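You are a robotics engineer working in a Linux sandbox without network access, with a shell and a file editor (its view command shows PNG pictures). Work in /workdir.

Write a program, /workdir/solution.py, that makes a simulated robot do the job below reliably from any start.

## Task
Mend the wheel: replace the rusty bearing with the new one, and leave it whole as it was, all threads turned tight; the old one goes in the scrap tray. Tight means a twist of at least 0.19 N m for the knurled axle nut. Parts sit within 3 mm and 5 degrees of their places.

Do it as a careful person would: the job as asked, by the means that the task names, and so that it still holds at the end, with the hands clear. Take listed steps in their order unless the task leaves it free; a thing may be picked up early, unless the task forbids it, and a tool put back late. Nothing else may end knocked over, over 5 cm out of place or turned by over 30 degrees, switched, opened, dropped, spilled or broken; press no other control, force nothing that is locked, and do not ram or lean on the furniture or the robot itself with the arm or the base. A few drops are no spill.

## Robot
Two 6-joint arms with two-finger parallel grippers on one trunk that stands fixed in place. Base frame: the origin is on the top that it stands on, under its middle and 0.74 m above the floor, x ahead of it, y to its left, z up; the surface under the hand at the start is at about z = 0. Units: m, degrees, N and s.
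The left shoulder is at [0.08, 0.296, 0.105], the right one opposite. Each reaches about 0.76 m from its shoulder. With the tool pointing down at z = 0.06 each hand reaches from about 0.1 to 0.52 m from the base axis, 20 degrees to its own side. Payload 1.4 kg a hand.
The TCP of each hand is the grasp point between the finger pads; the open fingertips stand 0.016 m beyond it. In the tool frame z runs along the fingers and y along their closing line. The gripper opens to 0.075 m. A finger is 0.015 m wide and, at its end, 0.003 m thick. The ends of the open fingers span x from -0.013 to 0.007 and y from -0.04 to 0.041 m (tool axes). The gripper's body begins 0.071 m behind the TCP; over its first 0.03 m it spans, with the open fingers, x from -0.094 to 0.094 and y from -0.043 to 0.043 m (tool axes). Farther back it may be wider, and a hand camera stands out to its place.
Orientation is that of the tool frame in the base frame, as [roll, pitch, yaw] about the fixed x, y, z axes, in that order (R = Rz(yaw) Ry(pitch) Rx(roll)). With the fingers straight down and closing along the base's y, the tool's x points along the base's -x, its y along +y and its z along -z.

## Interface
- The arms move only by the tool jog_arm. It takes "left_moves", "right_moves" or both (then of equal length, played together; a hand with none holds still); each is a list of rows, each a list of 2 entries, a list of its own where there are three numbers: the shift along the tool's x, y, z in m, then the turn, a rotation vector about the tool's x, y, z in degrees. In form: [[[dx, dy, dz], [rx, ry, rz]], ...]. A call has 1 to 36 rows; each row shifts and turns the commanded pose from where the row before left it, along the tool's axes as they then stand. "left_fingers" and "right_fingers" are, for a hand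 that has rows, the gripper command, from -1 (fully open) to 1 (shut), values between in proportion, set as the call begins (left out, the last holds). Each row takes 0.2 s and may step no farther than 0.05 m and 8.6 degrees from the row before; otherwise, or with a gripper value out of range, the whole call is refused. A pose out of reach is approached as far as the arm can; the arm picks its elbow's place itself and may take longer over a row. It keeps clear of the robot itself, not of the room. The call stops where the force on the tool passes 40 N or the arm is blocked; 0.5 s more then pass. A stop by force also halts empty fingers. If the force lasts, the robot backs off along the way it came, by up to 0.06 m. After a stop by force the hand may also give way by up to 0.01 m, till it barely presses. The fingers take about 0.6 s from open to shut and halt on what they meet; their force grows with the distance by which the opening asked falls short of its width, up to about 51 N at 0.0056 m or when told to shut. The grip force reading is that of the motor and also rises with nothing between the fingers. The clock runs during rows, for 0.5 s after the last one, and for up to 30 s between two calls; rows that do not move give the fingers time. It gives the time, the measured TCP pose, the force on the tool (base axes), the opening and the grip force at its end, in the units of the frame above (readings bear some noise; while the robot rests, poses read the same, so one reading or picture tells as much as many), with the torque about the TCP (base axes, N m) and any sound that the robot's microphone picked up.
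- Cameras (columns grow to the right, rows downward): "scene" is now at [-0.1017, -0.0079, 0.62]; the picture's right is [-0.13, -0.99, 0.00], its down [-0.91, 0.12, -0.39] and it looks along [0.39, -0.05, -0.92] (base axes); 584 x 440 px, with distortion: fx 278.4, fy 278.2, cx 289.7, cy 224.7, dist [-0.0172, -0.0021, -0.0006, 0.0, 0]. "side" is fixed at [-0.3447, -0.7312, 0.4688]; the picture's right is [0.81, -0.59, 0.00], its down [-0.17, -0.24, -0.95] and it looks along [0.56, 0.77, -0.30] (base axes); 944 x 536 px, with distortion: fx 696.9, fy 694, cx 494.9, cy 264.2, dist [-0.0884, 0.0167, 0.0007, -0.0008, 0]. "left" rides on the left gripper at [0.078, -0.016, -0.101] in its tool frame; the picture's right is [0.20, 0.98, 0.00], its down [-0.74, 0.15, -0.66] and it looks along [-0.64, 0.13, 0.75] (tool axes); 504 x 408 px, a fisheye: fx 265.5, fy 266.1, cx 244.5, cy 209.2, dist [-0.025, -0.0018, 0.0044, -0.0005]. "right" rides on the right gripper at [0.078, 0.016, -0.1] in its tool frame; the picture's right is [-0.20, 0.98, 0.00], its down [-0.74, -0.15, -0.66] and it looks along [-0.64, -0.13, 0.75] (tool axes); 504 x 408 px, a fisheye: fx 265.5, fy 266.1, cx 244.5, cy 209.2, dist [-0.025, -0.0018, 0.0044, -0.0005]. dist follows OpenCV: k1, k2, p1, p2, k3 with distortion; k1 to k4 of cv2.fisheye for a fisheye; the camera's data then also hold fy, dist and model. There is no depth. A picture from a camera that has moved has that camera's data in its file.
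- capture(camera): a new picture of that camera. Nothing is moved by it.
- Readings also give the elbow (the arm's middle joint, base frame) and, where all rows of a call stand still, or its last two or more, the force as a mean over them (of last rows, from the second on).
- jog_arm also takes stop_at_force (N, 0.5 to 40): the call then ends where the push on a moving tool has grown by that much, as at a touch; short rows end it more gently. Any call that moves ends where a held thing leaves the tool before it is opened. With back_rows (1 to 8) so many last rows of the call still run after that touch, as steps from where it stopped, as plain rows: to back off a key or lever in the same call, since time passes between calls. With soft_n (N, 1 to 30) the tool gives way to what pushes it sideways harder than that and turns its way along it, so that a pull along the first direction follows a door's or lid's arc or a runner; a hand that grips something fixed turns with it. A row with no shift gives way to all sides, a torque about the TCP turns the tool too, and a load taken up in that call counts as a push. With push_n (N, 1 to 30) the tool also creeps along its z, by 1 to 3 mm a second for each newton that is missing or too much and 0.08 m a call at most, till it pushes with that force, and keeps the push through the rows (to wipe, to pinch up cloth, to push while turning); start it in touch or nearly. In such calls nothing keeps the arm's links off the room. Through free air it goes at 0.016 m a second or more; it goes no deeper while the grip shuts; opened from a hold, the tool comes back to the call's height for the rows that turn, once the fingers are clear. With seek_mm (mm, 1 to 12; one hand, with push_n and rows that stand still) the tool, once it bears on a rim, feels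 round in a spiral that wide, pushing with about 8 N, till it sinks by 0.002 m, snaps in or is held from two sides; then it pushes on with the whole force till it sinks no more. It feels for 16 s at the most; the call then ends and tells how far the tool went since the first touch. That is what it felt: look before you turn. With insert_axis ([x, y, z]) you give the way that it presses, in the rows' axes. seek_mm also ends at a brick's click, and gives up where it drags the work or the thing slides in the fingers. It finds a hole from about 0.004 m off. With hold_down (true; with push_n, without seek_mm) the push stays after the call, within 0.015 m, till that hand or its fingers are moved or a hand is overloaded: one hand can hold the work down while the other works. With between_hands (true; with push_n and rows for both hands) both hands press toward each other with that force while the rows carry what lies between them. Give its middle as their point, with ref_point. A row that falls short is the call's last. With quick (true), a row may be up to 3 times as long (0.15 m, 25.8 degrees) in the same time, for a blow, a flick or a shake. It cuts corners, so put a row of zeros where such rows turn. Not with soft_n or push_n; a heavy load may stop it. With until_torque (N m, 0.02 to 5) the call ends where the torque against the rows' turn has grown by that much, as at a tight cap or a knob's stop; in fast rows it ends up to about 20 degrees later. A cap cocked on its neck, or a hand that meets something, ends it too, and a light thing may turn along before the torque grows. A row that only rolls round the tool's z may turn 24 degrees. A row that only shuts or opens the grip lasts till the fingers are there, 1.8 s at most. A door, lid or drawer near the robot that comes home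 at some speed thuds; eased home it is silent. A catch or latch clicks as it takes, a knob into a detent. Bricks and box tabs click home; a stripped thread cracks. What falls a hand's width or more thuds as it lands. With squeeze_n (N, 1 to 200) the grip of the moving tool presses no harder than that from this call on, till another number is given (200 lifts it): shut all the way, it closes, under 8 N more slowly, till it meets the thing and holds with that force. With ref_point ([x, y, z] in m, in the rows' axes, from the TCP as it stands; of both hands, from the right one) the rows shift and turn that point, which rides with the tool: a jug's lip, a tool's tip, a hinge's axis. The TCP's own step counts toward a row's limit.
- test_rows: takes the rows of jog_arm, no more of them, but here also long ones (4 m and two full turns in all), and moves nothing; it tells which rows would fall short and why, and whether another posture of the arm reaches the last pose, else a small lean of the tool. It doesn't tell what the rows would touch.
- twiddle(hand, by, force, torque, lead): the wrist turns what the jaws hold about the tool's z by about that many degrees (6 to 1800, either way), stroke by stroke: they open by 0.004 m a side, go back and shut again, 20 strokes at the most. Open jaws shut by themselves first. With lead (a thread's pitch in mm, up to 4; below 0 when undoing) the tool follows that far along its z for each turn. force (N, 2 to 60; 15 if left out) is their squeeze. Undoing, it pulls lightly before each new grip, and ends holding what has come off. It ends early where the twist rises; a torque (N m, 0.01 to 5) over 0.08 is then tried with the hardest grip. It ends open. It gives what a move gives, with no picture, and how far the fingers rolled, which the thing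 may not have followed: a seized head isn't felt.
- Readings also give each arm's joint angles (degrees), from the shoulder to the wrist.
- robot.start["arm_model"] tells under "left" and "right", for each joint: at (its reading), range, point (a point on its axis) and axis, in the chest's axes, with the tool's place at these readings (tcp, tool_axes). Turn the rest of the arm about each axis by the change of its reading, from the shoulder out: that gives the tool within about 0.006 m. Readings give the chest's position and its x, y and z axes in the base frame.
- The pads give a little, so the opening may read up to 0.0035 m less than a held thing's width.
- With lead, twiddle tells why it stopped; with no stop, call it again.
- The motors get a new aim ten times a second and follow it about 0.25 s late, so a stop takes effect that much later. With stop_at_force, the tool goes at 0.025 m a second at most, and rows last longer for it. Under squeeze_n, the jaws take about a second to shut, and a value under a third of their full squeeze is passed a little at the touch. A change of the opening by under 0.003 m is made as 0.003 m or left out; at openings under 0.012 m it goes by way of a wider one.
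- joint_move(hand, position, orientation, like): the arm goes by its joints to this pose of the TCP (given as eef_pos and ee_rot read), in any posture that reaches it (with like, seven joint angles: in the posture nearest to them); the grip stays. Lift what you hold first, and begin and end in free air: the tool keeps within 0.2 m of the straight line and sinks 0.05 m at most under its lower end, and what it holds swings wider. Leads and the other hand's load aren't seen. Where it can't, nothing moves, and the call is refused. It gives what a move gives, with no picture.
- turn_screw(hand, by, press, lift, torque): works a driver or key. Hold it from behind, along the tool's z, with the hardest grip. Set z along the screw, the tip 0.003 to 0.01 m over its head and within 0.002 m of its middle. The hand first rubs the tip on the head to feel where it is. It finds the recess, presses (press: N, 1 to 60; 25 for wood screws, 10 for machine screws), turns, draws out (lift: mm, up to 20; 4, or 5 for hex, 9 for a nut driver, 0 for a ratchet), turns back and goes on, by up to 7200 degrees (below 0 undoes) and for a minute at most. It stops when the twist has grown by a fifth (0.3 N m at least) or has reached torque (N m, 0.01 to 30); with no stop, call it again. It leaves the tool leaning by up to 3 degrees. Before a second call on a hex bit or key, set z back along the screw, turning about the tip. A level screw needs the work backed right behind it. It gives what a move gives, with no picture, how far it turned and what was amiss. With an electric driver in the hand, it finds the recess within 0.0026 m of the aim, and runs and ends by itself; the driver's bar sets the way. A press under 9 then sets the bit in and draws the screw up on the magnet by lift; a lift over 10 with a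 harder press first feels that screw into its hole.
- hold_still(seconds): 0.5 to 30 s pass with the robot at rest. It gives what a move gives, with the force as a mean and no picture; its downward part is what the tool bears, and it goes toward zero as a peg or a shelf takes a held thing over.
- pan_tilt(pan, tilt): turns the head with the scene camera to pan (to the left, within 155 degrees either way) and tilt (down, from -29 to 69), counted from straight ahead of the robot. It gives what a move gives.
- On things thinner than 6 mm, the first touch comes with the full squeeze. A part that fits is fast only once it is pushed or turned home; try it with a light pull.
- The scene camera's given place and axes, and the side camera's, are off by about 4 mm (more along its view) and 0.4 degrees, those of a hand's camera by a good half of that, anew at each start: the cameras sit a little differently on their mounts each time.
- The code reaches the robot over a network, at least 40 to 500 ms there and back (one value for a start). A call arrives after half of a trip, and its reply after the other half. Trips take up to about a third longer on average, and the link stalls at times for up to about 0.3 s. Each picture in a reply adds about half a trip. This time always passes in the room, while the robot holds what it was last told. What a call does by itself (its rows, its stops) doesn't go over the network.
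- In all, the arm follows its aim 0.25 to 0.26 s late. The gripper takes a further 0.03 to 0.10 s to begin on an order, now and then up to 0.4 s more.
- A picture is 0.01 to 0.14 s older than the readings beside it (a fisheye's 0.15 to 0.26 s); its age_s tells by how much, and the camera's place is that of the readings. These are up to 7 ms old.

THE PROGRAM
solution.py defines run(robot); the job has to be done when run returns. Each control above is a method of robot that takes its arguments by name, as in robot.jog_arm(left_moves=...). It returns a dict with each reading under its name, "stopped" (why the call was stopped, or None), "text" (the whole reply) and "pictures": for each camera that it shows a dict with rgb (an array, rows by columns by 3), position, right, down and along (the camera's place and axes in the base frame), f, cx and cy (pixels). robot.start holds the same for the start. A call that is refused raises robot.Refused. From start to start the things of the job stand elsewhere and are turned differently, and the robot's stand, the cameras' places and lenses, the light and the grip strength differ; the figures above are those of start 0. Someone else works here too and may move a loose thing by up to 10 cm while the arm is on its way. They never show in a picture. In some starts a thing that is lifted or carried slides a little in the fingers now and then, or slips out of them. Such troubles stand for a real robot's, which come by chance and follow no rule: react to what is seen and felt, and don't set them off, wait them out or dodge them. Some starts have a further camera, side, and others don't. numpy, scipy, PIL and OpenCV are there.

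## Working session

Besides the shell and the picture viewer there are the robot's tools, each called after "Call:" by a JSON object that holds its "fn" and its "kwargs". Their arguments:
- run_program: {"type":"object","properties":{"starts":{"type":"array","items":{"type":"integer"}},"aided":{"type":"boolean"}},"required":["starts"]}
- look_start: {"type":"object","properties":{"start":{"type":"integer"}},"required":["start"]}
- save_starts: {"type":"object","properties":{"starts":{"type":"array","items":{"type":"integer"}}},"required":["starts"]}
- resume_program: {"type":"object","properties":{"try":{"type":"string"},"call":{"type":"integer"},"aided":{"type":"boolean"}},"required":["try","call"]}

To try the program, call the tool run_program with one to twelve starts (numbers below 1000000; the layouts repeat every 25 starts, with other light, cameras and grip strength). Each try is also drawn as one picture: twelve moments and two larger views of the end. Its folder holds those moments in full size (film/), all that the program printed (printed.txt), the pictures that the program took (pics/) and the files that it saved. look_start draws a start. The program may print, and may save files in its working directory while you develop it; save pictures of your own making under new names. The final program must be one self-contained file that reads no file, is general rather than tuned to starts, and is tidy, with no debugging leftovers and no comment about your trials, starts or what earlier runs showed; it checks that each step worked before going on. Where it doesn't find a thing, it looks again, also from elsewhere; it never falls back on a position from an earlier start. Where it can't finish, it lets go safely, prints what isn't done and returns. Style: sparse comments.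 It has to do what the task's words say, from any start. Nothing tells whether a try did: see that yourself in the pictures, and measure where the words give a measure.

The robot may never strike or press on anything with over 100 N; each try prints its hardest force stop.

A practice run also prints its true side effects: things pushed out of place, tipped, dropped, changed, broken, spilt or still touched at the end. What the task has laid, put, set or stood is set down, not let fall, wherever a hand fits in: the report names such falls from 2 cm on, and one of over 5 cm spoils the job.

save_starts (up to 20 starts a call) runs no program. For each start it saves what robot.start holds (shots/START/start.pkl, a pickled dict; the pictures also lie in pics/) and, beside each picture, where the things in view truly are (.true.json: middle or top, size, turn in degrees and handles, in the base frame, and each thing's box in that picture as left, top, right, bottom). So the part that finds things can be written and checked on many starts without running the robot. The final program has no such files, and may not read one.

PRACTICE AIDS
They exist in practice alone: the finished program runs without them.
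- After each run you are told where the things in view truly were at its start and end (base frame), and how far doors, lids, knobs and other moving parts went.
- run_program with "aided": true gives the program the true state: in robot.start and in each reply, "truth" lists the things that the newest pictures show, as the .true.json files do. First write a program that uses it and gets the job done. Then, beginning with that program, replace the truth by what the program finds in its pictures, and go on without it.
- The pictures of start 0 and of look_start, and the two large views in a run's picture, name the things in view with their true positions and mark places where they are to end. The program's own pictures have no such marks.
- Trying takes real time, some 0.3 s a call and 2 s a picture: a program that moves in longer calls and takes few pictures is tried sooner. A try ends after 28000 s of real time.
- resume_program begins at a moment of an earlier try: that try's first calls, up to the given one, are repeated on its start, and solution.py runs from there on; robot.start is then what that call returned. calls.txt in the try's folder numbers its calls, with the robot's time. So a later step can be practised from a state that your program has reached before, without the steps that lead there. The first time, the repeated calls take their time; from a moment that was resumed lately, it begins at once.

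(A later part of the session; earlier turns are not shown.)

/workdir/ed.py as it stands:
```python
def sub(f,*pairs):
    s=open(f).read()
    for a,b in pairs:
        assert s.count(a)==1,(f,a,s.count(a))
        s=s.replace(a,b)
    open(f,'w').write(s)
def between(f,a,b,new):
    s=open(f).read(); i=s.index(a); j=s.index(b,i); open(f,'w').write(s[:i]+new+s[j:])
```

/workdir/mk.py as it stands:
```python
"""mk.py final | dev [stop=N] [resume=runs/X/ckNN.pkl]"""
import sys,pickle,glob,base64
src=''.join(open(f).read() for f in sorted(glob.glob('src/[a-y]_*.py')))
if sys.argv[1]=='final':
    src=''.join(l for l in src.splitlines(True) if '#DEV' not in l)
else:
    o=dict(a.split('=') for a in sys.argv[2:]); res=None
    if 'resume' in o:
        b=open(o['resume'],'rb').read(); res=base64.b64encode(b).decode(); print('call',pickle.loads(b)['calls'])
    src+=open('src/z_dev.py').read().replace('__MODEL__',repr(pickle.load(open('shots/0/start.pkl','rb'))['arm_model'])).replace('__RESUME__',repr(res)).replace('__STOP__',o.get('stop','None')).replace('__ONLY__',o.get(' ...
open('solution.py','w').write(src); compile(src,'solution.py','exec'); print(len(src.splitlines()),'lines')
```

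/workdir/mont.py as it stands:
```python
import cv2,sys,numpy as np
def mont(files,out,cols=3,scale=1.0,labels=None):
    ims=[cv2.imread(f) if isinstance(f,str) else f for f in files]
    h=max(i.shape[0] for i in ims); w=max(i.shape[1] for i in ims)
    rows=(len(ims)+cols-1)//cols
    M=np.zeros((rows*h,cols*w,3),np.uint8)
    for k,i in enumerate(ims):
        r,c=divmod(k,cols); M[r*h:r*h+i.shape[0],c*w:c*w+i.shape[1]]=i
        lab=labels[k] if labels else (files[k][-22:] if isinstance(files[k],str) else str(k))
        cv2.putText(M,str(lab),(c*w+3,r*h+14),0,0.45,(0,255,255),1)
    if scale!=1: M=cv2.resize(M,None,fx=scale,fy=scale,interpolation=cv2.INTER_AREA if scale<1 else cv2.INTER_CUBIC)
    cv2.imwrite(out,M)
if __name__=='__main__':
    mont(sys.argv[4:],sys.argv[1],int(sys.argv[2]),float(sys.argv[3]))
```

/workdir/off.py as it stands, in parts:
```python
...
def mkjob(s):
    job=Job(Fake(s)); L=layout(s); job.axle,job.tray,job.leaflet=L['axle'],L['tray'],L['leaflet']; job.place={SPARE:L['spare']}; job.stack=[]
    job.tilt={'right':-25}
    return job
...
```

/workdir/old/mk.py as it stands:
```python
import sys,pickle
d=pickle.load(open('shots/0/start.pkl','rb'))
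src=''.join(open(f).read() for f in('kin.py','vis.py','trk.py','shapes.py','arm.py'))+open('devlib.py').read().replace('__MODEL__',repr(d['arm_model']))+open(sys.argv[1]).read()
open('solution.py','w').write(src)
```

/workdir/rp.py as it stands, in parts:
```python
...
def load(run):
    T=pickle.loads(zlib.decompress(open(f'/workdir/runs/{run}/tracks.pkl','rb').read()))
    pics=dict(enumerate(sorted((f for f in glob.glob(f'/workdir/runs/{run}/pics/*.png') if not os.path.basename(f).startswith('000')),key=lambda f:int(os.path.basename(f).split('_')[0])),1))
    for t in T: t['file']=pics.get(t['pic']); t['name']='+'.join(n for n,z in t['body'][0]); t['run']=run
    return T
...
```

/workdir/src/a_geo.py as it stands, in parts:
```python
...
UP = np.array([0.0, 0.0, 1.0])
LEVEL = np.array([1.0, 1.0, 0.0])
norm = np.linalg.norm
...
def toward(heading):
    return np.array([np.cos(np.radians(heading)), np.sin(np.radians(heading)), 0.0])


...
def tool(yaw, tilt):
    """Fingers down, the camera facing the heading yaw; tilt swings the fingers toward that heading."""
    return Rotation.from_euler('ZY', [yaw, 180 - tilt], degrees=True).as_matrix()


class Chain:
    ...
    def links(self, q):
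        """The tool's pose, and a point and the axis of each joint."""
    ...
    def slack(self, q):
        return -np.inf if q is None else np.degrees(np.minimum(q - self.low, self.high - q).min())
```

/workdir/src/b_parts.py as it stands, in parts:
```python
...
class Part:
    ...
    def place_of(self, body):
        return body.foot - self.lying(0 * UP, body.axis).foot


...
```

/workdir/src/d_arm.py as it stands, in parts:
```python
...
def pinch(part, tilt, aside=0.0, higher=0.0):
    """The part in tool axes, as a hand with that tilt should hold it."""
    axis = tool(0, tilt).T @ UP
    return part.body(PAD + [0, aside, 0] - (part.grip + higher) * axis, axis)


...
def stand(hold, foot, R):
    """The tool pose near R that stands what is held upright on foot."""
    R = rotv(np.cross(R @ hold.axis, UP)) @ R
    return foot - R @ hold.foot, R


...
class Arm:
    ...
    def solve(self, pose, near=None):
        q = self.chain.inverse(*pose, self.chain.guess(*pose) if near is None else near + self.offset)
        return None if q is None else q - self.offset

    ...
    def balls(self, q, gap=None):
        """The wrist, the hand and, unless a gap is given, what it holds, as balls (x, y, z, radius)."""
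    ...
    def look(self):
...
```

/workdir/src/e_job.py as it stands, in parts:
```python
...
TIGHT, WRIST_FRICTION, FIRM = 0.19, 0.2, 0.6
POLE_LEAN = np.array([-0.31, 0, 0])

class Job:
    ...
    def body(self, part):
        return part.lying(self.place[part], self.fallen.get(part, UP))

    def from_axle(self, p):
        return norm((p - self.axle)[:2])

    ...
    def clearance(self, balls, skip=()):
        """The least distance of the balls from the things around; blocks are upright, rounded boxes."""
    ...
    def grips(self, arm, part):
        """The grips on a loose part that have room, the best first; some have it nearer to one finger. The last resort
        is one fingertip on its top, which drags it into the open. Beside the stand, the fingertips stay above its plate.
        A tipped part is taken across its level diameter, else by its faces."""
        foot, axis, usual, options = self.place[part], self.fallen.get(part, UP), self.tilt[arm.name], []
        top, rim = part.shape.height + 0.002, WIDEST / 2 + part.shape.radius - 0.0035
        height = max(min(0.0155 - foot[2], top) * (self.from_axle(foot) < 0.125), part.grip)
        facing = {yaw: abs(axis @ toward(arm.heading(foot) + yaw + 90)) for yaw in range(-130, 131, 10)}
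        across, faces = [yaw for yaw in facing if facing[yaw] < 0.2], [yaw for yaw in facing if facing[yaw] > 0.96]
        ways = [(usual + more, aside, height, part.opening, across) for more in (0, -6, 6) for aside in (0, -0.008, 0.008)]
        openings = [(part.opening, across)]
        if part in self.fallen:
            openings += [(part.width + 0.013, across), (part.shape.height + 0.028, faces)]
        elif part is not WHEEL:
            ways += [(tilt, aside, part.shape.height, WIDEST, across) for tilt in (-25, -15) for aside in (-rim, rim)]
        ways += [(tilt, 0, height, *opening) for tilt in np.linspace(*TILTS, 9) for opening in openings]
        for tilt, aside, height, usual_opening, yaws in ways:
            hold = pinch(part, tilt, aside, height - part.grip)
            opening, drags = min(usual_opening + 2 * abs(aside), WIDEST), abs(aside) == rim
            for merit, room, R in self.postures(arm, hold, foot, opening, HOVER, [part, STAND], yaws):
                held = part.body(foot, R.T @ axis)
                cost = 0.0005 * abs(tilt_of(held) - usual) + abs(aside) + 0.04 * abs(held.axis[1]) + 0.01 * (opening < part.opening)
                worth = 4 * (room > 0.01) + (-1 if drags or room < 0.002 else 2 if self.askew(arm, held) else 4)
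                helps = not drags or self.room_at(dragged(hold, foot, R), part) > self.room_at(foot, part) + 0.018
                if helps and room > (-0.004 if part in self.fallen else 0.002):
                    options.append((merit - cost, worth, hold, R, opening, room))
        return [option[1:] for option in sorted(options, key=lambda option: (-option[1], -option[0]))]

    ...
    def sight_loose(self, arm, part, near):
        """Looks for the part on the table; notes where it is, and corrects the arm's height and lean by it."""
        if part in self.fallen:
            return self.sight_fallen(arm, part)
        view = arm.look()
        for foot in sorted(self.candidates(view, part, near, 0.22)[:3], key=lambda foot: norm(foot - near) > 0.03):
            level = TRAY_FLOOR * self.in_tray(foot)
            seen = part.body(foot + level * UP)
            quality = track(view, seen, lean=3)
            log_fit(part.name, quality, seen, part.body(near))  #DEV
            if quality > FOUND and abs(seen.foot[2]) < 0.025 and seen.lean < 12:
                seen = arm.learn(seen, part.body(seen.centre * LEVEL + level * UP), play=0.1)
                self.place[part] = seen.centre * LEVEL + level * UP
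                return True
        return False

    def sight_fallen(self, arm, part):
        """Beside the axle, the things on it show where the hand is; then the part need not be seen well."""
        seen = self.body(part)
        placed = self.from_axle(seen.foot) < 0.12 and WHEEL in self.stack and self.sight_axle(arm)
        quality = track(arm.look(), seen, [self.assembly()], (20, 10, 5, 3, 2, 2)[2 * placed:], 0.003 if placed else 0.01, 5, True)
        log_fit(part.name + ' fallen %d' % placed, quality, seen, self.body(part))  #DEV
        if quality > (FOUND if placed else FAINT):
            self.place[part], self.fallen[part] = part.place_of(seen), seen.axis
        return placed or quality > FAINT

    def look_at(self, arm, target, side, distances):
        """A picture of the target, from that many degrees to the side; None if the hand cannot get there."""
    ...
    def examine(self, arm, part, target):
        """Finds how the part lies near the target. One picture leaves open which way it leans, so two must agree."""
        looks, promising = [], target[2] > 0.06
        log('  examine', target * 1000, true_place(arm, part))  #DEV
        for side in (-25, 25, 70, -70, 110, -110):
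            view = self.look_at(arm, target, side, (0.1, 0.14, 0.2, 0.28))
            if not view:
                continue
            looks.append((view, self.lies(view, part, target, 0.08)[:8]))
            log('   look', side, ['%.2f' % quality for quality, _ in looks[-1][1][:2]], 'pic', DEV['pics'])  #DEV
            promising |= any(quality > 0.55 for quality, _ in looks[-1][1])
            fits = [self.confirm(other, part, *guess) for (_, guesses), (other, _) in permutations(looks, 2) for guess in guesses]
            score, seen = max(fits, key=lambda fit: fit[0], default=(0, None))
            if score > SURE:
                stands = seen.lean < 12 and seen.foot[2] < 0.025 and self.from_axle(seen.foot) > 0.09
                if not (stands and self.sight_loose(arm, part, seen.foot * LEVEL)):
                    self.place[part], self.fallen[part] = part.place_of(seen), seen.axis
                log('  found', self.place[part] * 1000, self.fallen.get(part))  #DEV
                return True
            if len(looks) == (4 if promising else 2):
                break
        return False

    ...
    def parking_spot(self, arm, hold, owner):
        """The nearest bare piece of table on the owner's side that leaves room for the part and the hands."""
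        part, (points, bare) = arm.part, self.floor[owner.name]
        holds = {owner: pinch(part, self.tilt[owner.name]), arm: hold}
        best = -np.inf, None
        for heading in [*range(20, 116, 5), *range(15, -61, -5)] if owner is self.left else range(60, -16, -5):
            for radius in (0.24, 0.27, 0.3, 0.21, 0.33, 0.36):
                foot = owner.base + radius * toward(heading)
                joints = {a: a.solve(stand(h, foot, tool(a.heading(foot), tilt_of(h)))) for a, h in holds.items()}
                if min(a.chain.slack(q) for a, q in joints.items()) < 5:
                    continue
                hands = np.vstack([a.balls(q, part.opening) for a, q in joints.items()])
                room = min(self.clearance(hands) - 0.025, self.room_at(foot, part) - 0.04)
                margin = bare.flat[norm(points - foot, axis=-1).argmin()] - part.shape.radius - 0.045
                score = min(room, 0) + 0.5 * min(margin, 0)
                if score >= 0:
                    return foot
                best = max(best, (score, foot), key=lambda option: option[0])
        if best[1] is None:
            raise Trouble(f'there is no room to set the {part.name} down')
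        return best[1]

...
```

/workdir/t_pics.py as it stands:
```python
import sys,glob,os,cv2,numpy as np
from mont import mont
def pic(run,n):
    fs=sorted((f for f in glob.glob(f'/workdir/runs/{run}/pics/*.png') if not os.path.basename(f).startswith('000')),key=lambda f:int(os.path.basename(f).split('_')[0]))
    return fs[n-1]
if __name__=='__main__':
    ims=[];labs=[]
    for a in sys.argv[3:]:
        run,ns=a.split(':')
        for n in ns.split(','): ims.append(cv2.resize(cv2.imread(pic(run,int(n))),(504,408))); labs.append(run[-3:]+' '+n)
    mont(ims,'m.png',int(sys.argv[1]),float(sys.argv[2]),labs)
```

```bash
cd /workdir; cut -c1-130 runs/059_start138/log.txt | grep -v "  try\| lie \|route\|fit base\|fit axle" | head -90;  python3 mk.py dev resume=runs/054_start132/ck17.pkl lost=nut,236,165; grep DROP runs/054_start132/log.txt
```

```text
   0 === step 15 outer call 473 real 2
 874   on axle outer bearing q=0.07 [-2.4  0.  91.1] seat 92.0 lean 0.1
 874   on axle outer bearing q=0.05 [ -1.3  -2.2 100.7] seat 92.0 lean 0.1
 874   on axle outer bearing q=0.04 [ -3.9   0.9 109.8] seat 92.0 lean 0.1
 874   on axle outer bearing q=0.02 [ -0.2   0.1 127.7] seat 92.0 lean 0.2
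 874   examine [162. -50.  90.] TRUE [349 390  12] t90 y-95
 879    look -25 ['0.53', '0.51'] pic 4
 890    look 25 ['0.55', '0.48'] pic 6
 900   sweep [174. -47.   0.] True
 909   sweep [162. -50.   0.] True
 909   promise 0.58
 909   examine [ 310.2 -159.8   12.4] TRUE [349 390  12] t90 y-95
 918    look -25 ['0.46', '0.43'] pic 12
 926    look 25 ['0.53', '0.45'] pic 13
 935   sweep [ 277.9 -127.6    0. ] True
 941   sweep [159.9 104.1   0. ] True
 941   promise 0.55
 941   examine [ 40.2 -39.2  -6.2] TRUE [349 390  12] t90 y-95
 951    look -25 [] pic 17
 951   sweep [ 3.1 87.6  0. ] False
 960   sweep [ -64.2 -163.5    0. ] True
 970   sweep [265.4 221.3   0. ] True
 970   promise 0.77
 970   examine [384.4 412.8  -3.4] TRUE [349 390  12] t90 y-95
 979    look -25 ['0.77', '0.76'] pic 21
 991    look 25 ['0.62', '0.62'] pic 22
 991   found [351.9 395.6   2. ] [ 1.  -0.1 -0. ]
1002   approach [351.9 395.6   2. ] [ 1.2  0.5 -0.5  0.4  2.9 -0.9]
1002   chose tilt 45 yaw 70 aside 0 room 21 passing 49 grade 11
1008   fit outer bearing fallen 0 q=0.43 [-2.3  3.4  1.6] [0.  1.2] pic 23
1011   fit outer bearing fallen 0 q=0.29 [ 0.6 -4.9  7.1] [0.2 1.5] pic 24
1020   approach [349.3 398.9   3.9] [ 1.2  0.5 -0.5  0.4  2.9 -0.9]
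1020   chose tilt -5 yaw 60 aside 0 room 22 passing 51 grade 11
1024   fit outer bearing fallen 0 q=0.77 [-1.6 -0.9 -5.7] [-0.1 -1.6] pic 25
1028   fit outer bearing fallen 0 q=0.80 [ 1.4 -0.8 -1.6] [ 0.  -0.8] pic 26
1031   settle [-0.4 -0.2  0.6] [ 0.  -0.2 -0. ]
1033   grip outer bearing gap 15.8 56.0 TRUE [348 390  12] t89 y-100
1037   fit hold q=0.07 [-2.4 -0.4 -3.1] [0.2 0.4] pic 28
1042   fit hold q=0.05 [-0.8 -0.  -0.4] [-0.   0.2] pic 29
1050   set down [253.2 529.8  14. ] depth 0.009 TRUE [253 527  13] t89 y44
1056   examine [252.8 529.9   0. ] TRUE [243 514  13] t90 y50
1060    look -25 ['0.64', '0.64'] pic 32
1072    look 25 ['0.61', '0.60'] pic 33
1072   found [245.8 523.6  -0.6] [-0.8  0.6  0. ]
1084   approach [245.8 523.6  -0.6] [ 1.2  0.5 -0.5  0.4  2.9 -0.9]
1084   chose tilt -35 yaw 90 aside 0 room 21 passing 52 grade 11
1091   fit outer bearing fallen 0 q=0.42 [-5.8 -7.1  1.5] [-0.1 -0.1] pic 34
1094   fit outer bearing fallen 0 q=0.43 [ 0.4 -0.2  0.5] [0.3 0.4] pic 35
1098   settle [0.6 1.7 1.4] [ 0.4 -0.1  0. ]
1099   grip outer bearing gap 40.8 55.9 TRUE [243 515  13] t90 y51
1104   fit hold q=0.68 [ 1.1 -0.6  1.5] [0.7 0.1] pic 37
1111   fit hold q=0.00 [-0.  0. -0.] [-0. -0.] pic 38
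1117   set down [255.3 533.7   4.8] depth 0.004 TRUE [251 527   2] t173 y1
1124   examine [252.8 529.9   0. ] TRUE [252 527   0] t180 y1
1128    look -25 ['0.71', '0.71'] pic 41
1141    look 25 ['0.60', '0.57'] pic 42
1141   fit outer bearing q=0.58 [0.  0.6 1.5] [0.1 0.4] pic 43
1141   found [250.9 533.6   0. ] None
1154   approach [250.9 533.6   0. ] [ 1.2  0.6 -0.3  0.2  2.9 -0.9]
1154   chose tilt 17 yaw 0 aside 0 room 45 passing 57 grade 13
1159   fit outer bearing q=0.72 [ 1.5  3.  -2.9] [ 0.6 -0.6] pic 44
1163   fit outer bearing q=0.72 [ 0.6 -1.   0.1] [ 0.3 -1. ] pic 45
1166   settle [ 0.2 -0.2  0.1] [ 0.3 -0.1  0. ]
1168   grip outer bearing gap 40.4 56.3 TRUE [250 528   0] t180 y2
1172   fit hold q=0.74 [ 0.8  1.4 -0.2] [ 0.  -0.2] pic 47
1180   fit hold q=0.41 [ 1.6 -1.4 -0.7] [2.8 0.1] pic 48
1185   settle [ 0.9  0.6 -2.2] [0.6 0.3 0.1]
1186   settle [-0.3 -0.  -2.3] [ 0.5  0.2 -0. ]
1190   feed 137 [  0.   -1.2 136.2] TRUE [164 -50 136] t179 y-122
1193   feed 126 [  0.6  -0.4 125.8] TRUE [163 -49 126] t179 y-122
1196   feed 115 [ -0.   -1.4 115.1] TRUE [164 -50 115] t179 y-122
1199   feed 104 [  2.5  -0.9 105.9] TRUE [165 -50 106] t179 y-122
1202   feed 93 [ 0.9 -1.1 94.3] TRUE [165 -50  95] t179 y-122
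1204   feed 92 [ 2.1 -0.8 93.1] TRUE [165 -50  94] t179 y-122
1214   on axle outer bearing q=0.58 [ 0.2  0.7 92.6] seat 92.0 lean 0.2
The wheel is mended.
call 500
1809 lines
 655 DROP outer bearing from [169.4  99.8 158.1] to [(array([165., 100.,  42.]), 0), (array([165., 100., 100.]), 0)] axle 0.1 pic 127
 689 DROP collar from [248.9 182.8 179.3] to [(array([242., 190.,   5.]), 0)] axle 0.1 pic 133
 811 DROP nut from [235.7 165.  179.2] to [(array([223., 147.,  13.]), 29)] axle 0.1 pic 162
```

Call:
{"fn": "resume_program", "kwargs": {"try": "runs/054_start132", "call": 522, "aided": true}}

```text
start 132: the program ran to its end; ended at 1417 s after 386 calls; force stops 3, the hardest at 49 N; side effects: none; picture: runs/060_start132/film.png
truly, at the start (base frame, m): bearing middle [0.09, -0.031, 0.008], turned -79.0 degrees; sack truck wheel middle [0.165, 0.1, 0.071], turned -90.0 degrees; bearing middle [0.165, 0.1, 0.1], turned -90.0 degrees; spacer collar middle [0.165, 0.1, 0.113], turned -90.0 degrees; knurled axle nut middle [0.165, 0.1, 0.127], turned -90.0 degrees; hub cap middle [0.165, 0.1, 0.144], turned -90.0 degrees; scrap tray inside top [0.26, -0.17, 0.004], turned -90.0 degrees; scrap tray middle [0.26, -0.17, 0.018], turned -90.0 degrees; leaflet middle [0.453, 0.123, 0.133], turned -83.0 degrees
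truly, at the end (base frame, m): bearing middle [0.165, 0.1, 0.042], turned -137.0 degrees; sack truck wheel middle [0.231, 0.61, 0.028], turned 13.0 degrees; bearing middle [0.299, 0.47, 0.008], turned 4.0 degrees; spacer collar middle [0.269, 0.398, 0.005], turned 95.0 degrees; knurled axle nut middle [0.094, 0.531, 0.008], turned 95.0 degrees; hub cap middle [0.362, 0.415, 0.009], turned -9.0 degrees; rusty bearing middle [0.264, -0.173, 0.012], turned -52.0 degrees; scrap tray inside top [0.26, -0.17, 0.004], turned -90.0 degrees; scrap tray middle [0.26, -0.17, 0.018], turned -90.0 degrees; bolt keep middle [0.315, 0.8, 0.012], turned -86.0 degrees
truly, parts that move: way bar (green end pushed in: it drives in; red: o slides from -5 (shut) to 5 (open) mm: 5 at the start, 5 to 5 on the way, 5 at the end; electric cross screwdriver shaft turns from 0 (shut) to 360 (open) degrees: -0 at the start, -0 to -0 on the way, -0 at the end
): the force on the tool passed its limit at 46 N (the readings are 
nut: the left arm fell short
nut: stopped in row 8 (left hand): the force on the tool passed its limit at 44 N (the readings are 
nut: stopped in row 8 (left hand): the force on the tool passed its limit at 49 N (the readings are 
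Stopped: the nut could not be put in its place. Not done: fitting the nut, fitting the cap, clearing
```

```bash
cd /workdir; cut -c1-190 runs/060_start132/log.txt | grep -v "  try\| lie \|route\|fit base\|fit axle\|settle\|on axle\|fit hold" | head -150
```

```text
   0 === step 17 nut call 500 real 1131
 814   examine [170. 100.  90.] 
 818    look -25 [] pic 2
 823    look 25 [] pic 4
 827   sweep [236. 165.   0.] True
 827   promise 0.69
 827   examine [234.2 144.4  10.9] TRUE [223 147   5] t29 y-48
 831    look -25 ['0.90', '0.78'] pic 9
 838    look 25 [] pic 11
 845    look 70 [] pic 13
 852    look -70 ['0.86', '0.83'] pic 15
 852   found [229.8 141.9  -5.2] [0.4 0.1 0.9]
 859   approach [229.8 141.9  -5.2] [ 0.6 -0.1 -0.4 -1.1  0.4 -2.1]
nut: the left hand cannot get to the nut
 870   examine [170. 100.  90.] TRUE [223 147   5] t29 y-48
 876    look -25 [] pic 19
 880    look 25 [] pic 21
 884    look 70 [] pic 23
 894    look -70 [] pic 25
 899   sweep [229.8 141.9  -0. ] True
 901   sweep [277.8 127.6   0. ] True
 904   sweep [170. 100.   0.] True
 908   sweep [ 159.8 -104.1    0. ] True
 908   sweep [-64.3 163.5   0. ] False
 908   sweep [  3.  -87.6   0. ] False
 917   sweep [ 265.3 -221.3    0. ] True
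 926   sweep [ 508.  -128.1    0. ] True
 933   sweep [ 265.3 -378.9    0. ] True
 941   sweep [ 159.8 -496.1    0. ] True
 944   sweep [ 508.  -472.1    0. ] True
 949   sweep [   3.  -512.6    0. ] True
 949   sweep [ 277.8 -727.8    0. ] False
 949   sweep [ -64.3 -763.7    0. ] False
 949   promise 0.44
 949   examine [ 289.1 -195.7   12.4] TRUE [223 147   5] t29 y-48
 956    look -25 ['0.61', '0.54'] pic 40
 966    look 25 ['0.56', '0.56'] pic 41
 976    look 70 ['0.46'] pic 42
 989    look -70 ['0.49', '0.46'] pic 43
 989   promise 0.42
 989   examine [ 288.6 -136.     6.3] TRUE [223 147   5] t29 y-48
1000    look -25 ['0.46', '0.46'] pic 45
1010    look 25 ['0.50', '0.49'] pic 46
nut: the right hand camera does not find the nut
1037   grip collar gap 30.2 57.3 TRUE [165 100 108] t1 y10
1050   set down [277.5 402.1   0. ] depth 0.004 TRUE [269 398   0] t1 y95
1055   fit collar q=0.69 [-2.5  0.8  3.9] [1.  0.6] pic 54
1067   grip outer bearing gap 40.9 53.9 TRUE [165 100  92] t1 y-91
1082   set down [305.2 471.9  -1.9] depth 0.009 TRUE [299 470   0] t1 y4
1087   fit outer bearing q=0.91 [-0.2  1.6 -1.8] [ 0.6 -1.3] pic 62
1100   grip wheel gap 52.4 56.7 TRUE [165 100  43] t0 y-107
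1116   set down [239.6 612.1   2.1] depth 0.004 TRUE [231 610   0] t1 y13
1121   fit wheel q=0.86 [-0.8  1.2  1.3] [ 0.9 -0.7] pic 70
1122   sweep [115. 200.   0.] False
1122   sweep [159.8 103.9   0. ] False
1128   sweep [170. 100.   0.] True
1128   promise 0.80
1128   examine [233.6 142.5   3.6] TRUE [223 147   5] t29 y-48
1136    look -25 ['0.88', '0.67'] pic 73
1141    look 25 ['0.84', '0.83'] pic 74
1141   found [227.8 143.1  -0. ] [0.5 0.  0.9]
1145   approach [227.8 143.1  -0. ] [ 0.4  0.1  0.1 -1.4 -0.6 -1.5]
1145   chose tilt 5 yaw 30 aside 0 room 11 passing 14 grade 11
1148   fit nut fallen 0 q=0.77 [ 1.   2.6 -0.5] [-0.5 -0.1] pic 75
1151   fit nut fallen 0 q=0.65 [1.6 1.2 0.2] [ 0.2 -0.3] pic 76
1154   grip nut gap 39.5 56.9 TRUE [223 148   5] t29 y-49
1167   !! left hand out of reach, approached as far as the arm can: row 1 (row 1: the arm would meet the robot's body; short by 0.005 m and 2.0 degrees) gap 39.5
nut: the left arm fell short
1181   !! stopped in row 8 (left hand): the force on the tool passed its limit at 46 N (the readings are from after the stop) (hand on the robot's body); the commanded pose is now the measur
nut: stopped in row 8 (left hand): the force on the tool passed its limit at 46 N (the readings are from after the stop) (hand on the robot's body); the commanded pose is now the measured on
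1194   !! left hand out of reach, approached as far as the arm can: row 4 (row 4: the arm would meet the robot's body; short by 0.004 m and 0.0 degrees) gap 39.5
nut: the left arm fell short
1208   !! stopped in row 8 (left hand): the force on the tool passed its limit at 44 N (the readings are from after the stop) (hand on the robot's body); the commanded pose is now the measur
nut: stopped in row 8 (left hand): the force on the tool passed its limit at 44 N (the readings are from after the stop) (hand on the robot's body); the commanded pose is now the measured on
1222   !! stopped in row 8 (left hand): the force on the tool passed its limit at 49 N (the readings are from after the stop) (hand on the robot's body); the commanded pose is now the measur
nut: stopped in row 8 (left hand): the force on the tool passed its limit at 49 N (the readings are from after the stop) (hand on the robot's body); the commanded pose is now the measured on
1235   set down [109.4 574.4   2.1] depth 0.004 TRUE [103 566   3] t14 y46
1240   examine [106.8 565.8   0. ] TRUE [105 569   0] t0 y47
1243    look -25 ['0.85', '0.85'] pic 87
1248    look 25 [] pic 88
1248   fit nut q=0.17 [  2.2 -12.3  -1.2] [ 0.  -0.1] pic 89
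1248   found [111.2 573.7  -3.2] [-0.  0.  1.]
1252   approach [111.2 573.7  -3.2] [ 0.4  0.1  0.1 -1.4 -0.6 -1.5]
1252   chose tilt 15 yaw -50 aside 0 room 27 passing 49 grade 13
1258   fit nut fallen 0 q=0.83 [ 4.  -0.8 -0.3] [-0.8 -1.1] pic 90
1260   fit nut fallen 0 q=0.84 [ 0.3 -1.   2.1] [0.8 0.2] pic 91
1264   grip nut gap 38.2 57.3 TRUE [103 572   0] t0 y46
1277   set down [101.4 536.3  -1. ] depth 0.009 TRUE [ 95 532   0] t1 y96
1283   examine [101.6 536.3   0. ] TRUE [ 95 531   0] t0 y96
1286    look -25 ['0.92', '0.92'] pic 97
1290    look 25 ['0.54', '0.44'] pic 98
1290   fit nut q=0.20 [  4.8 -10.2  -1.3] [-0.1  0.1] pic 99
1290   found [103.9 535.6  -3.3] [ 0. -0.  1.]
1296   approach [103.9 535.6  -3.3] [ 0.4  0.1  0.1 -1.4 -0.6 -1.5]
1296   chose tilt 15 yaw 0 aside 0 room 27 passing 49 grade 13
1300   fit nut fallen 0 q=0.81 [-1.7  1.4 -0.1] [-0.4 -0.6] pic 100
1302   fit nut fallen 0 q=0.86 [ 0.7 -0.2  1.1] [ 0.4 -1. ] pic 101
1306   grip nut gap 38.2 56.7 TRUE [ 93 532   0] t0 y95
1318   set down [101.4 536.2  -1. ] depth 0.009 TRUE [ 95 532   0] t0 y95
1323   examine [101.6 536.3   0. ] TRUE [ 95 532   0] t0 y95
1326    look -25 ['0.93', '0.92'] pic 107
1331    look 25 ['0.54'] pic 108
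1331   fit nut q=0.20 [  2.8 -12.7  -0.7] [0.1 0.1] pic 109
1331   found [100.3 536.7  -4. ] [0. 0. 1.]
1336   approach [100.3 536.7  -4. ] [ 0.4  0.1  0.1 -1.4 -0.6 -1.5]
1336   chose tilt 15 yaw 0 aside 0 room 28 passing 48 grade 13
1340   fit nut fallen 0 q=0.78 [0.5 0.7 0.6] [-0.6 -1.6] pic 110
1342   fit nut fallen 0 q=0.86 [ 1.1 -0.5  0.8] [ 0.5 -1.3] pic 111
1346   grip nut gap 38.2 56.8 TRUE [ 93 532   0] t0 y96
1358   set down [102.3 536.   -1.1] depth 0.009 TRUE [ 95 531   0] t0 y95
1363   examine [101.6 536.3   0. ] TRUE [ 95 531   0] t0 y95
1366    look -25 ['0.90', '0.89'] pic 117
1371    look 25 ['0.53'] pic 118
1371   fit nut q=0.20 [  2.3 -12.7  -1.3] [0.  0.2] pic 119
1371   found [100.8 535.4  -3.8] [-0. -0.  1.]
1376   approach [100.8 535.4  -3.8] [ 0.4  0.1  0.1 -1.4 -0.6 -1.5]
1376   chose tilt 15 yaw 0 aside 0 room 29 passing 49 grade 13
1380   fit nut fallen 0 q=0.77 [1.1 1.  0.9] [-0.6 -0.1] pic 120
1382   fit nut fallen 0 q=0.83 [-0.3 -0.1  0.5] [ 1.5 -2. ] pic 121
1386   grip nut gap 38.2 57.6 TRUE [ 92 531   0] t0 y95
1398   set down [100.8 535.5  -0.8] depth 0.009 TRUE [ 94 531   0] t1 y95
1403   examine [101.6 536.3   0. ] TRUE [ 94 531   0] t0 y95
1406    look -25 ['0.94', '0.93'] pic 127
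1410    look 25 ['0.62', '0.45'] pic 128
1410   fit nut q=0.21 [  0.1 -12.6  -1.1] [-0.   0.2] pic 129
1410   found [102.4 535.3  -3.8] [ 0. -0.  1.]
Stopped: the nut could not be put in its place. Not done: fitting the nut, fitting the cap, clearing the hands.
```

View /workdir/runs/060_start132/film.png

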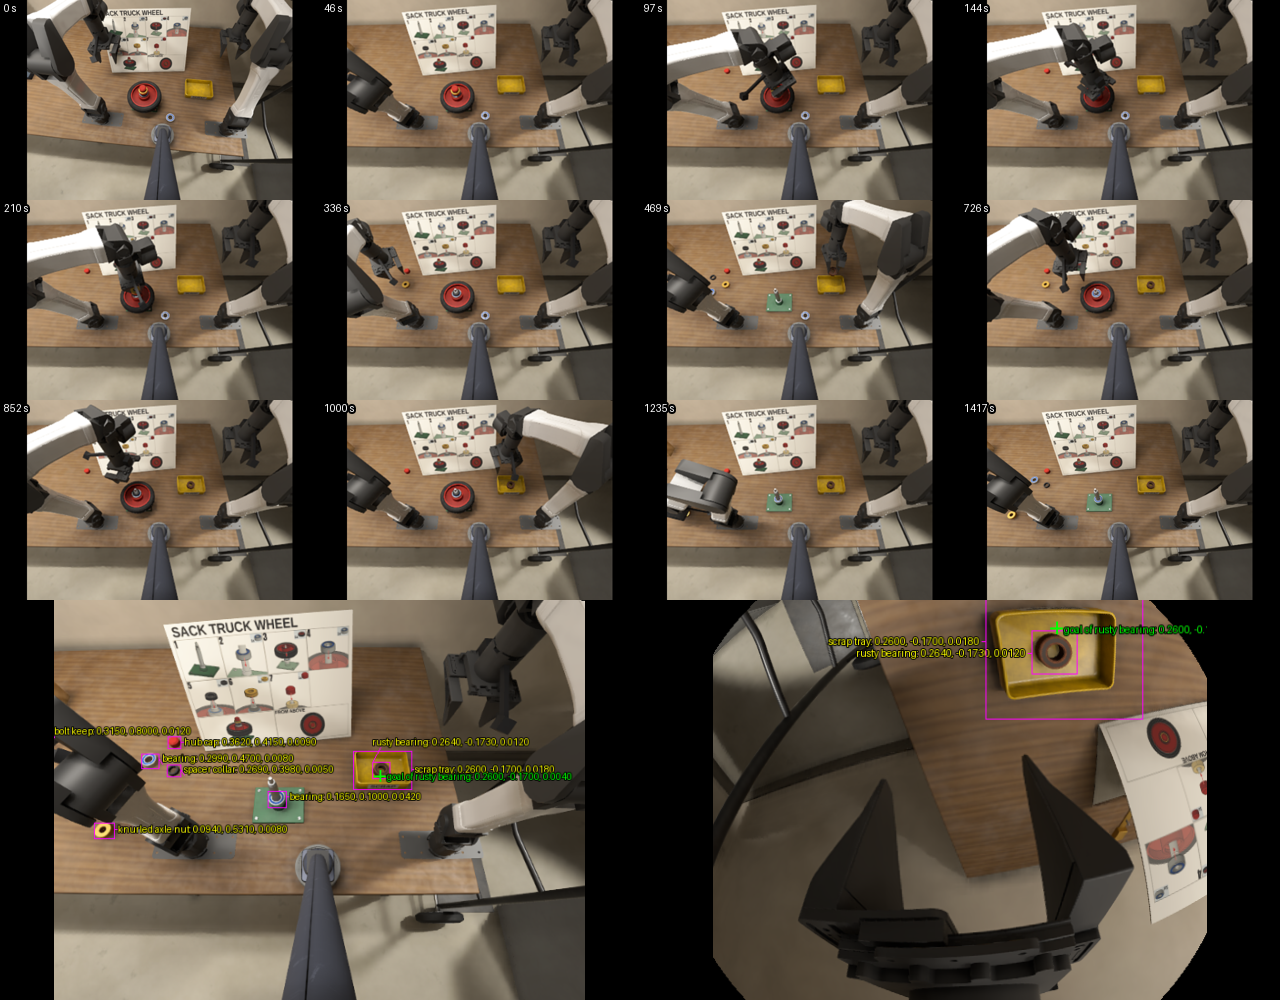

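```bash
cd /workdir; awk '$1>=1154 && $1<=1236' runs/060_start132/log.txt | cut -c1-150 | head -60; python3 t_pics.py 3 0.8 060_start132:78,79,80,87,88,98
```

```text
1154   grip nut gap 39.5 56.9 TRUE [223 148   5] t29 y-49
1158   fit hold q=0.44 [-1.9  1.9  2.9] [-7.1  1.2] pic 78
1158 route left [106.3 552.1  81.6] vias 0 room 13
1164   fit hold q=0.55 [-0.1  0.2 -0.1] [-2.2  2.9] pic 79
1167   !! left hand out of reach, approached as far as the arm can: row 1 (row 1: the arm would meet the robot's body; short by 0.005 m and 2.0 degree
1174 route left [106.5 551.8  81. ] vias 0 room 40
1177   fit hold q=0.54 [ 0.1  0.3 -0.3] [-0.6  2.9] pic 80
1181   !! stopped in row 8 (left hand): the force on the tool passed its limit at 46 N (the readings are from after the stop) (hand on the robot's bod
1187 route left [106.8 551.9  80.7] vias 0 room 40
1190   fit hold q=0.58 [ 0.1 -0.2  0.1] [-0.2  2.4] pic 81
1194   !! left hand out of reach, approached as far as the arm can: row 4 (row 4: the arm would meet the robot's body; short by 0.004 m and 0.0 degree
1201 route left [106.6 551.9  80.8] vias 0 room 40
1204   fit hold q=0.54 [ 0.1  0.3 -0.7] [-0.3  1.9] pic 82
1208   !! stopped in row 8 (left hand): the force on the tool passed its limit at 44 N (the readings are from after the stop) (hand on the robot's bod
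1214 route left [107.  552.5  80.5] vias 0 room 40
1217   fit hold q=0.56 [ 0.1 -0.3 -0.1] [-0.1  2. ] pic 83
1222   !! stopped in row 8 (left hand): the force on the tool passed its limit at 49 N (the readings are from after the stop) (hand on the robot's bod
1228 route left [106.7 552.7  80.5] vias 0 room 40
1230   fit hold q=0.53 [0.  0.3 0.3] [0.  2.7] pic 84
1235   set down [109.4 574.4   2.1] depth 0.004 TRUE [103 566   3] t14 y46
```

View /workdir/m.png

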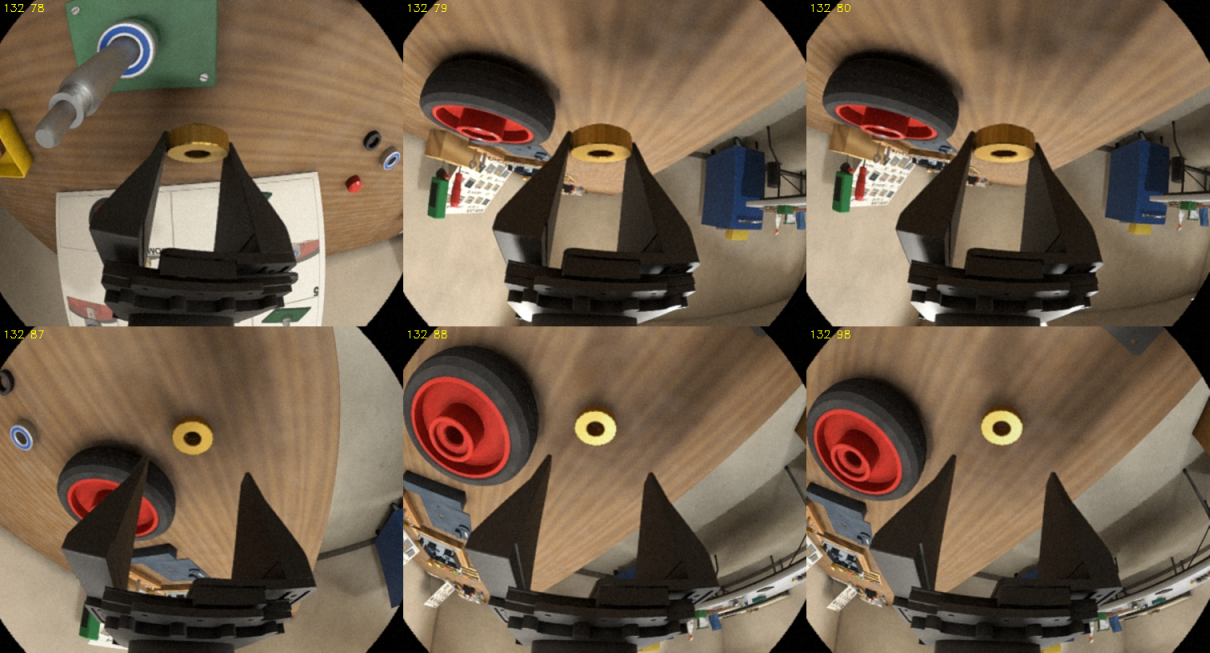

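```bash
cd /workdir; cat off.py | head -40; cat > t_own.py <<'E'
from off import *
import pickle
class R_: 
    start=pickle.load(open('shots/0/start.pkl','rb'))
job=S.Job(R_()); arm=job.left; arm.offset*=0
for tilt in (15,25,33,45):
    for r in (0.21,0.24,0.27,0.3,0.33):
        hold=S.pinch(S.NUT,tilt); foot=arm.base+r*S.toward(80)
        q=arm.solve(S.stand(hold,foot,S.tool(80,tilt)))
        if q is None: continue
        p,R,pts,ax=arm.chain.links(q)
        b=arm.balls(q,0.06)
        print(tilt,r,'slack %.0f'%arm.chain.slack(q),'q',np.degrees(q).round(),'wrist r %.3f z %.3f'%(np.linalg.norm((pts[3]-arm.base)[:2]),pts[3][2]),'to shoulder %.3f'%(np.linalg.norm(b[:,:3]-pts[1],axis=1)-b[:,3]).min(),'clear %.3f'%job.clearance(b))
E
python3 t_own.py; grep -h postures runs/053_*/log.txt | cut -c1-80
```

```text
import pickle,json,glob
src=''.join(open(f).read() for f in sorted(glob.glob('/workdir/src/[a-y]_*.py')))
exec(''.join(l for l in src.splitlines(True) if '#DEV' not in l))
np.set_printoptions(precision=1, suppress=True, linewidth=200)
def things(s):
    T={}
    for f in glob.glob(f'/workdir/shots/{s}/pics/*.true.json'):
        for t in json.load(open(f))['things']:
            if 'centre' in t: T[t['name']+('0' if t['name']=='bearing' and t['centre'][2]<0.05 else '')]=t
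    return T
def layout(s):
    T=things(s); L=T['leaflet']
    return dict(axle=np.array(T['sack truck wheel']['centre'])*LEVEL, spare=np.array(T['bearing0']['centre'])*LEVEL,
                tray=(np.array(T['scrap tray']['centre'])*LEVEL,T['scrap tray']['yaw']), leaflet=(np.array(L['centre'])*LEVEL-0.0965*toward(L['yaw']+90),L['yaw']+90))
class Fake:
    Refused=KeyError
    def __init__(s,n): s.start=pickle.load(open(f'/workdir/shots/{n}/start.pkl','rb'))
    def test_rows(s,**k): return dict(text='')
def mkjob(s):
    job=Job(Fake(s)); L=layout(s); job.axle,job.tray,job.leaflet=L['axle'],L['tray'],L['leaflet']; job.place={SPARE:L['spare']}; job.stack=[]
    job.tilt={'right':-25}
    return job
if __name__=='__main__':
    import sys
    for s in map(int,sys.argv[1:]):
        job=mkjob(s); arm=job.right; foot=job.place[SPARE]; print(s,foot*1000,job.tray)
        print('     '+''.join('%4d'%y for y in range(-130,131,10)))
        for opening in (0.067,0.057):
          for tilt in (-39,-31,-25,-19,-10,5,15):
            hold=pinch(SPARE,tilt); line='%4d '%tilt
            for yaw in range(-130,131,10):
                P=job.postures(arm,hold,foot,opening,HOVER,[SPARE],[yaw])
                line+='%4.0f'%(P[0][1]*1000) if P else '   -'
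            print(line)
  17 postures {'left': 13, 'right': -25} 90
  50 postures {'left': 13, 'right': -25} 95
  16 postures {'left': 13, 'right': -25} 85
  46 postures {'left': 13, 'right': -25} 90
  16 postures {'left': 13, 'right': -25} 85
  47 postures {'left': 15, 'right': -25} 75
  16 postures {'left': 13, 'right': -25} 85
  49 postures {'left': 13, 'right': -25} 95
  17 postures {'left': 13, 'right': -25} 85
  47 postures {'left': 15, 'right': -25} 80
  17 postures {'left': 13, 'right': -25} 85
  51 postures {'left': 13, 'right': -25} 95
  15 postures {'left': 13, 'right': -25} 85
  45 postures {'left': 13, 'right': -25} 80
  16 postures {'left': 13, 'right': -25} 85
  47 postures {'left': 13, 'right': -25} 85
  18 postures {'left': 13, 'right': -25} 85
  50 postures {'left': 13, 'right': -25} 85
  17 postures {'left': 13, 'right': -25} 85
  48 postures {'left': 13, 'right': -25} 95
  18 postures {'left': 13, 'right': -25} 85
  52 postures {'left': 13, 'right': -25} 95
  19 postures {'left': 13, 'right': -25} 85
  56 postures {'left': 15, 'right': -25} 75Traceback (most recent call last):
  File "/workdir/t_own.py", line 5, in <module>
    job=S.Job(R_()); arm=job.left; arm.offset*=0
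        ^
NameError: name 'S' is not defined
```

```bash
cd /workdir; sed -i 's/S\.//g' t_own.py; python3 t_own.py
```

```text
15 0.21 slack 34 q [-80. -15. 141.  39.  90.   0.] wrist r 0.186 z 0.264 to shoulder 0.052 clear 0.020
15 0.24 slack 40 q [-80.  -7. 135.  37.  90.   0.] wrist r 0.216 z 0.264 to shoulder 0.082 clear 0.050
15 0.27 slack 46 q [-80.  -1. 129.  37.  90.   0.] wrist r 0.246 z 0.264 to shoulder 0.112 clear 0.080
15 0.3 slack 51 q [-80.   6. 122.  37.  90.   0.] wrist r 0.276 z 0.264 to shoulder 0.142 clear 0.110
15 0.33 slack 50 q [-80.  12. 115.  38.  90.   0.] wrist r 0.306 z 0.264 to shoulder 0.172 clear 0.140
25 0.21 slack 25 q [-80. -26. 150.  31.  90.   0.] wrist r 0.142 z 0.256 to shoulder 0.039 clear 0.005
25 0.24 slack 30 q [-80. -17. 145.  27.  90.   0.] wrist r 0.172 z 0.256 to shoulder 0.068 clear 0.035
25 0.27 slack 36 q [-80. -10. 139.  25.  90.   0.] wrist r 0.202 z 0.256 to shoulder 0.098 clear 0.065
25 0.3 slack 42 q [-80.  -3. 133.  25.  90.   0.] wrist r 0.232 z 0.256 to shoulder 0.127 clear 0.095
25 0.33 slack 48 q [-80.   4. 127.  25.  90.   0.] wrist r 0.262 z 0.256 to shoulder 0.157 clear 0.125
33 0.21 slack 18 q [-80. -35. 157.  25.  90.   0.] wrist r 0.109 z 0.244 to shoulder 0.036 clear -0.005
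33 0.24 slack 23 q [-80. -25. 152.  20.  90.   0.] wrist r 0.139 z 0.244 to shoulder 0.063 clear 0.025
33 0.27 slack 28 q [-80. -17. 147.  16.  90.   0.] wrist r 0.169 z 0.244 to shoulder 0.092 clear 0.055
33 0.3 slack 33 q [-80.  -9. 142.  14.  90.   0.] wrist r 0.199 z 0.244 to shoulder 0.121 clear 0.085
33 0.33 slack 39 q [-80.  -2. 136.  13.  90.   0.] wrist r 0.229 z 0.244 to shoulder 0.150 clear 0.115
45 0.21 slack 8 q [-80. -50. 167.  18.  90.   0.] wrist r 0.063 z 0.218 to shoulder 0.047 clear -0.015
45 0.24 slack 11 q [-80. -37. 164.   8.  90.   0.] wrist r 0.093 z 0.218 to shoulder 0.069 clear 0.015
45 0.27 slack 15 q [-80. -26. 160.   2.  90.   0.] wrist r 0.123 z 0.218 to shoulder 0.094 clear 0.045
45 0.3 slack 21 q [-80. -17. 154.  -2.  90.   0.] wrist r 0.153 z 0.218 to shoulder 0.121 clear 0.074
45 0.33 slack 26 q [-80.  -9. 149.  -5.  90.   0.] wrist r 0.183 z 0.218 to shoulder 0.148 clear 0.102
```

```bash
cd /workdir; python3 - <<'E'
from ed import sub
sub('src/e_job.py',
 ('''        if part in self.fallen:
            return self.sight_fallen(arm, part)
        view = arm.look()
        for foot in sorted(''','''        if part in self.fallen and not self.stands(self.body(part)):
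            return self.sight_fallen(arm, part)
        view = arm.look()
        for foot in sorted('''),
 ('''                self.place[part] = seen.centre * LEVEL + level * UP
                return True
        return False
''','''                self.place[part] = seen.centre * LEVEL + level * UP
                self.fallen.pop(part, None)
                return True
        return part in self.fallen and self.sight_fallen(arm, part)

    def stands(self, body):
        return body.lean < 12 and body.foot[2] < 0.025 and self.from_axle(body.foot) > 0.09
'''),
 ('''                stands = seen.lean < 12 and seen.foot[2] < 0.025 and self.from_axle(seen.foot) > 0.09
                if not (stands and self.sight_loose(arm, part, seen.foot * LEVEL)):
                    self.place[part], self.fallen[part] = part.place_of(seen), seen.axis
''','''                self.place[part], self.fallen[part] = part.place_of(seen), seen.axis
                if self.stands(seen):
                    self.sight_loose(arm, part, seen.foot * LEVEL)
'''),
 ('''                if min(a.chain.slack(q) for a, q in joints.items()) < 5:
''','''                if any(a.chain.slack(q) < 5 or q[2] > FOLDED for a, q in joints.items()):
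'''),
 ('''POLE_LEAN =''','''FOLDED = np.radians(150)  # with the elbow bent more, the wrist may touch the upper arm
POLE_LEAN ='''))
E
python3 - <<'E'
from off import *
job=mkjob(0); print(np.degrees(job.right.q),np.degrees(job.left.q))
E
python3 mk.py dev resume=runs/054_start132/ck17.pkl lost=nut,236,165
```

```text
[ 0.5 25.4 73.6 81.8 89.3  0.6] [11.   3.4 99.8 76.7 89.4 11. ]
call 500
1814 lines
```

Call:
{"fn": "resume_program", "kwargs": {"try": "runs/054_start132", "call": 522, "aided": true}}

```text
start 132: the program ran to its end; ended at 1780 s after 550 calls; force stops 0; side effects: none; picture: runs/061_start132/film.png
truly, at the start (base frame, m): bearing middle [0.09, -0.031, 0.008], turned -79.0 degrees; sack truck wheel middle [0.165, 0.1, 0.071], turned -90.0 degrees; bearing middle [0.165, 0.1, 0.1], turned -90.0 degrees; spacer collar middle [0.165, 0.1, 0.113], turned -90.0 degrees; knurled axle nut middle [0.165, 0.1, 0.127], turned -90.0 degrees; hub cap middle [0.165, 0.1, 0.144], turned -90.0 degrees; scrap tray inside top [0.26, -0.17, 0.004], turned -90.0 degrees; scrap tray middle [0.26, -0.17, 0.018], turned -90.0 degrees; leaflet middle [0.453, 0.123, 0.133], turned -83.0 degrees
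truly, at the end (base frame, m): sack truck wheel middle [0.165, 0.1, 0.071], turned -106.0 degrees; bearing middle [0.165, 0.1, 0.1], turned -91.0 degrees; spacer collar middle [0.165, 0.1, 0.113], turned 12.0 degrees; knurled axle nut middle [0.165, 0.1, 0.127], turned -76.0 degrees; hub cap middle [0.165, 0.1, 0.144], turned -88.0 degrees; rusty bearing middle [0.264, -0.173, 0.012], turned -52.0 degrees; scrap tray inside top [0.26, -0.17, 0.004], turned -90.0 degrees; scrap tray middle [0.26, -0.17, 0.018], turned -90.0 degrees
nut: the left hand cannot get to the nut
nut: the right hand camera does not find the nut
The wheel is mended.
```

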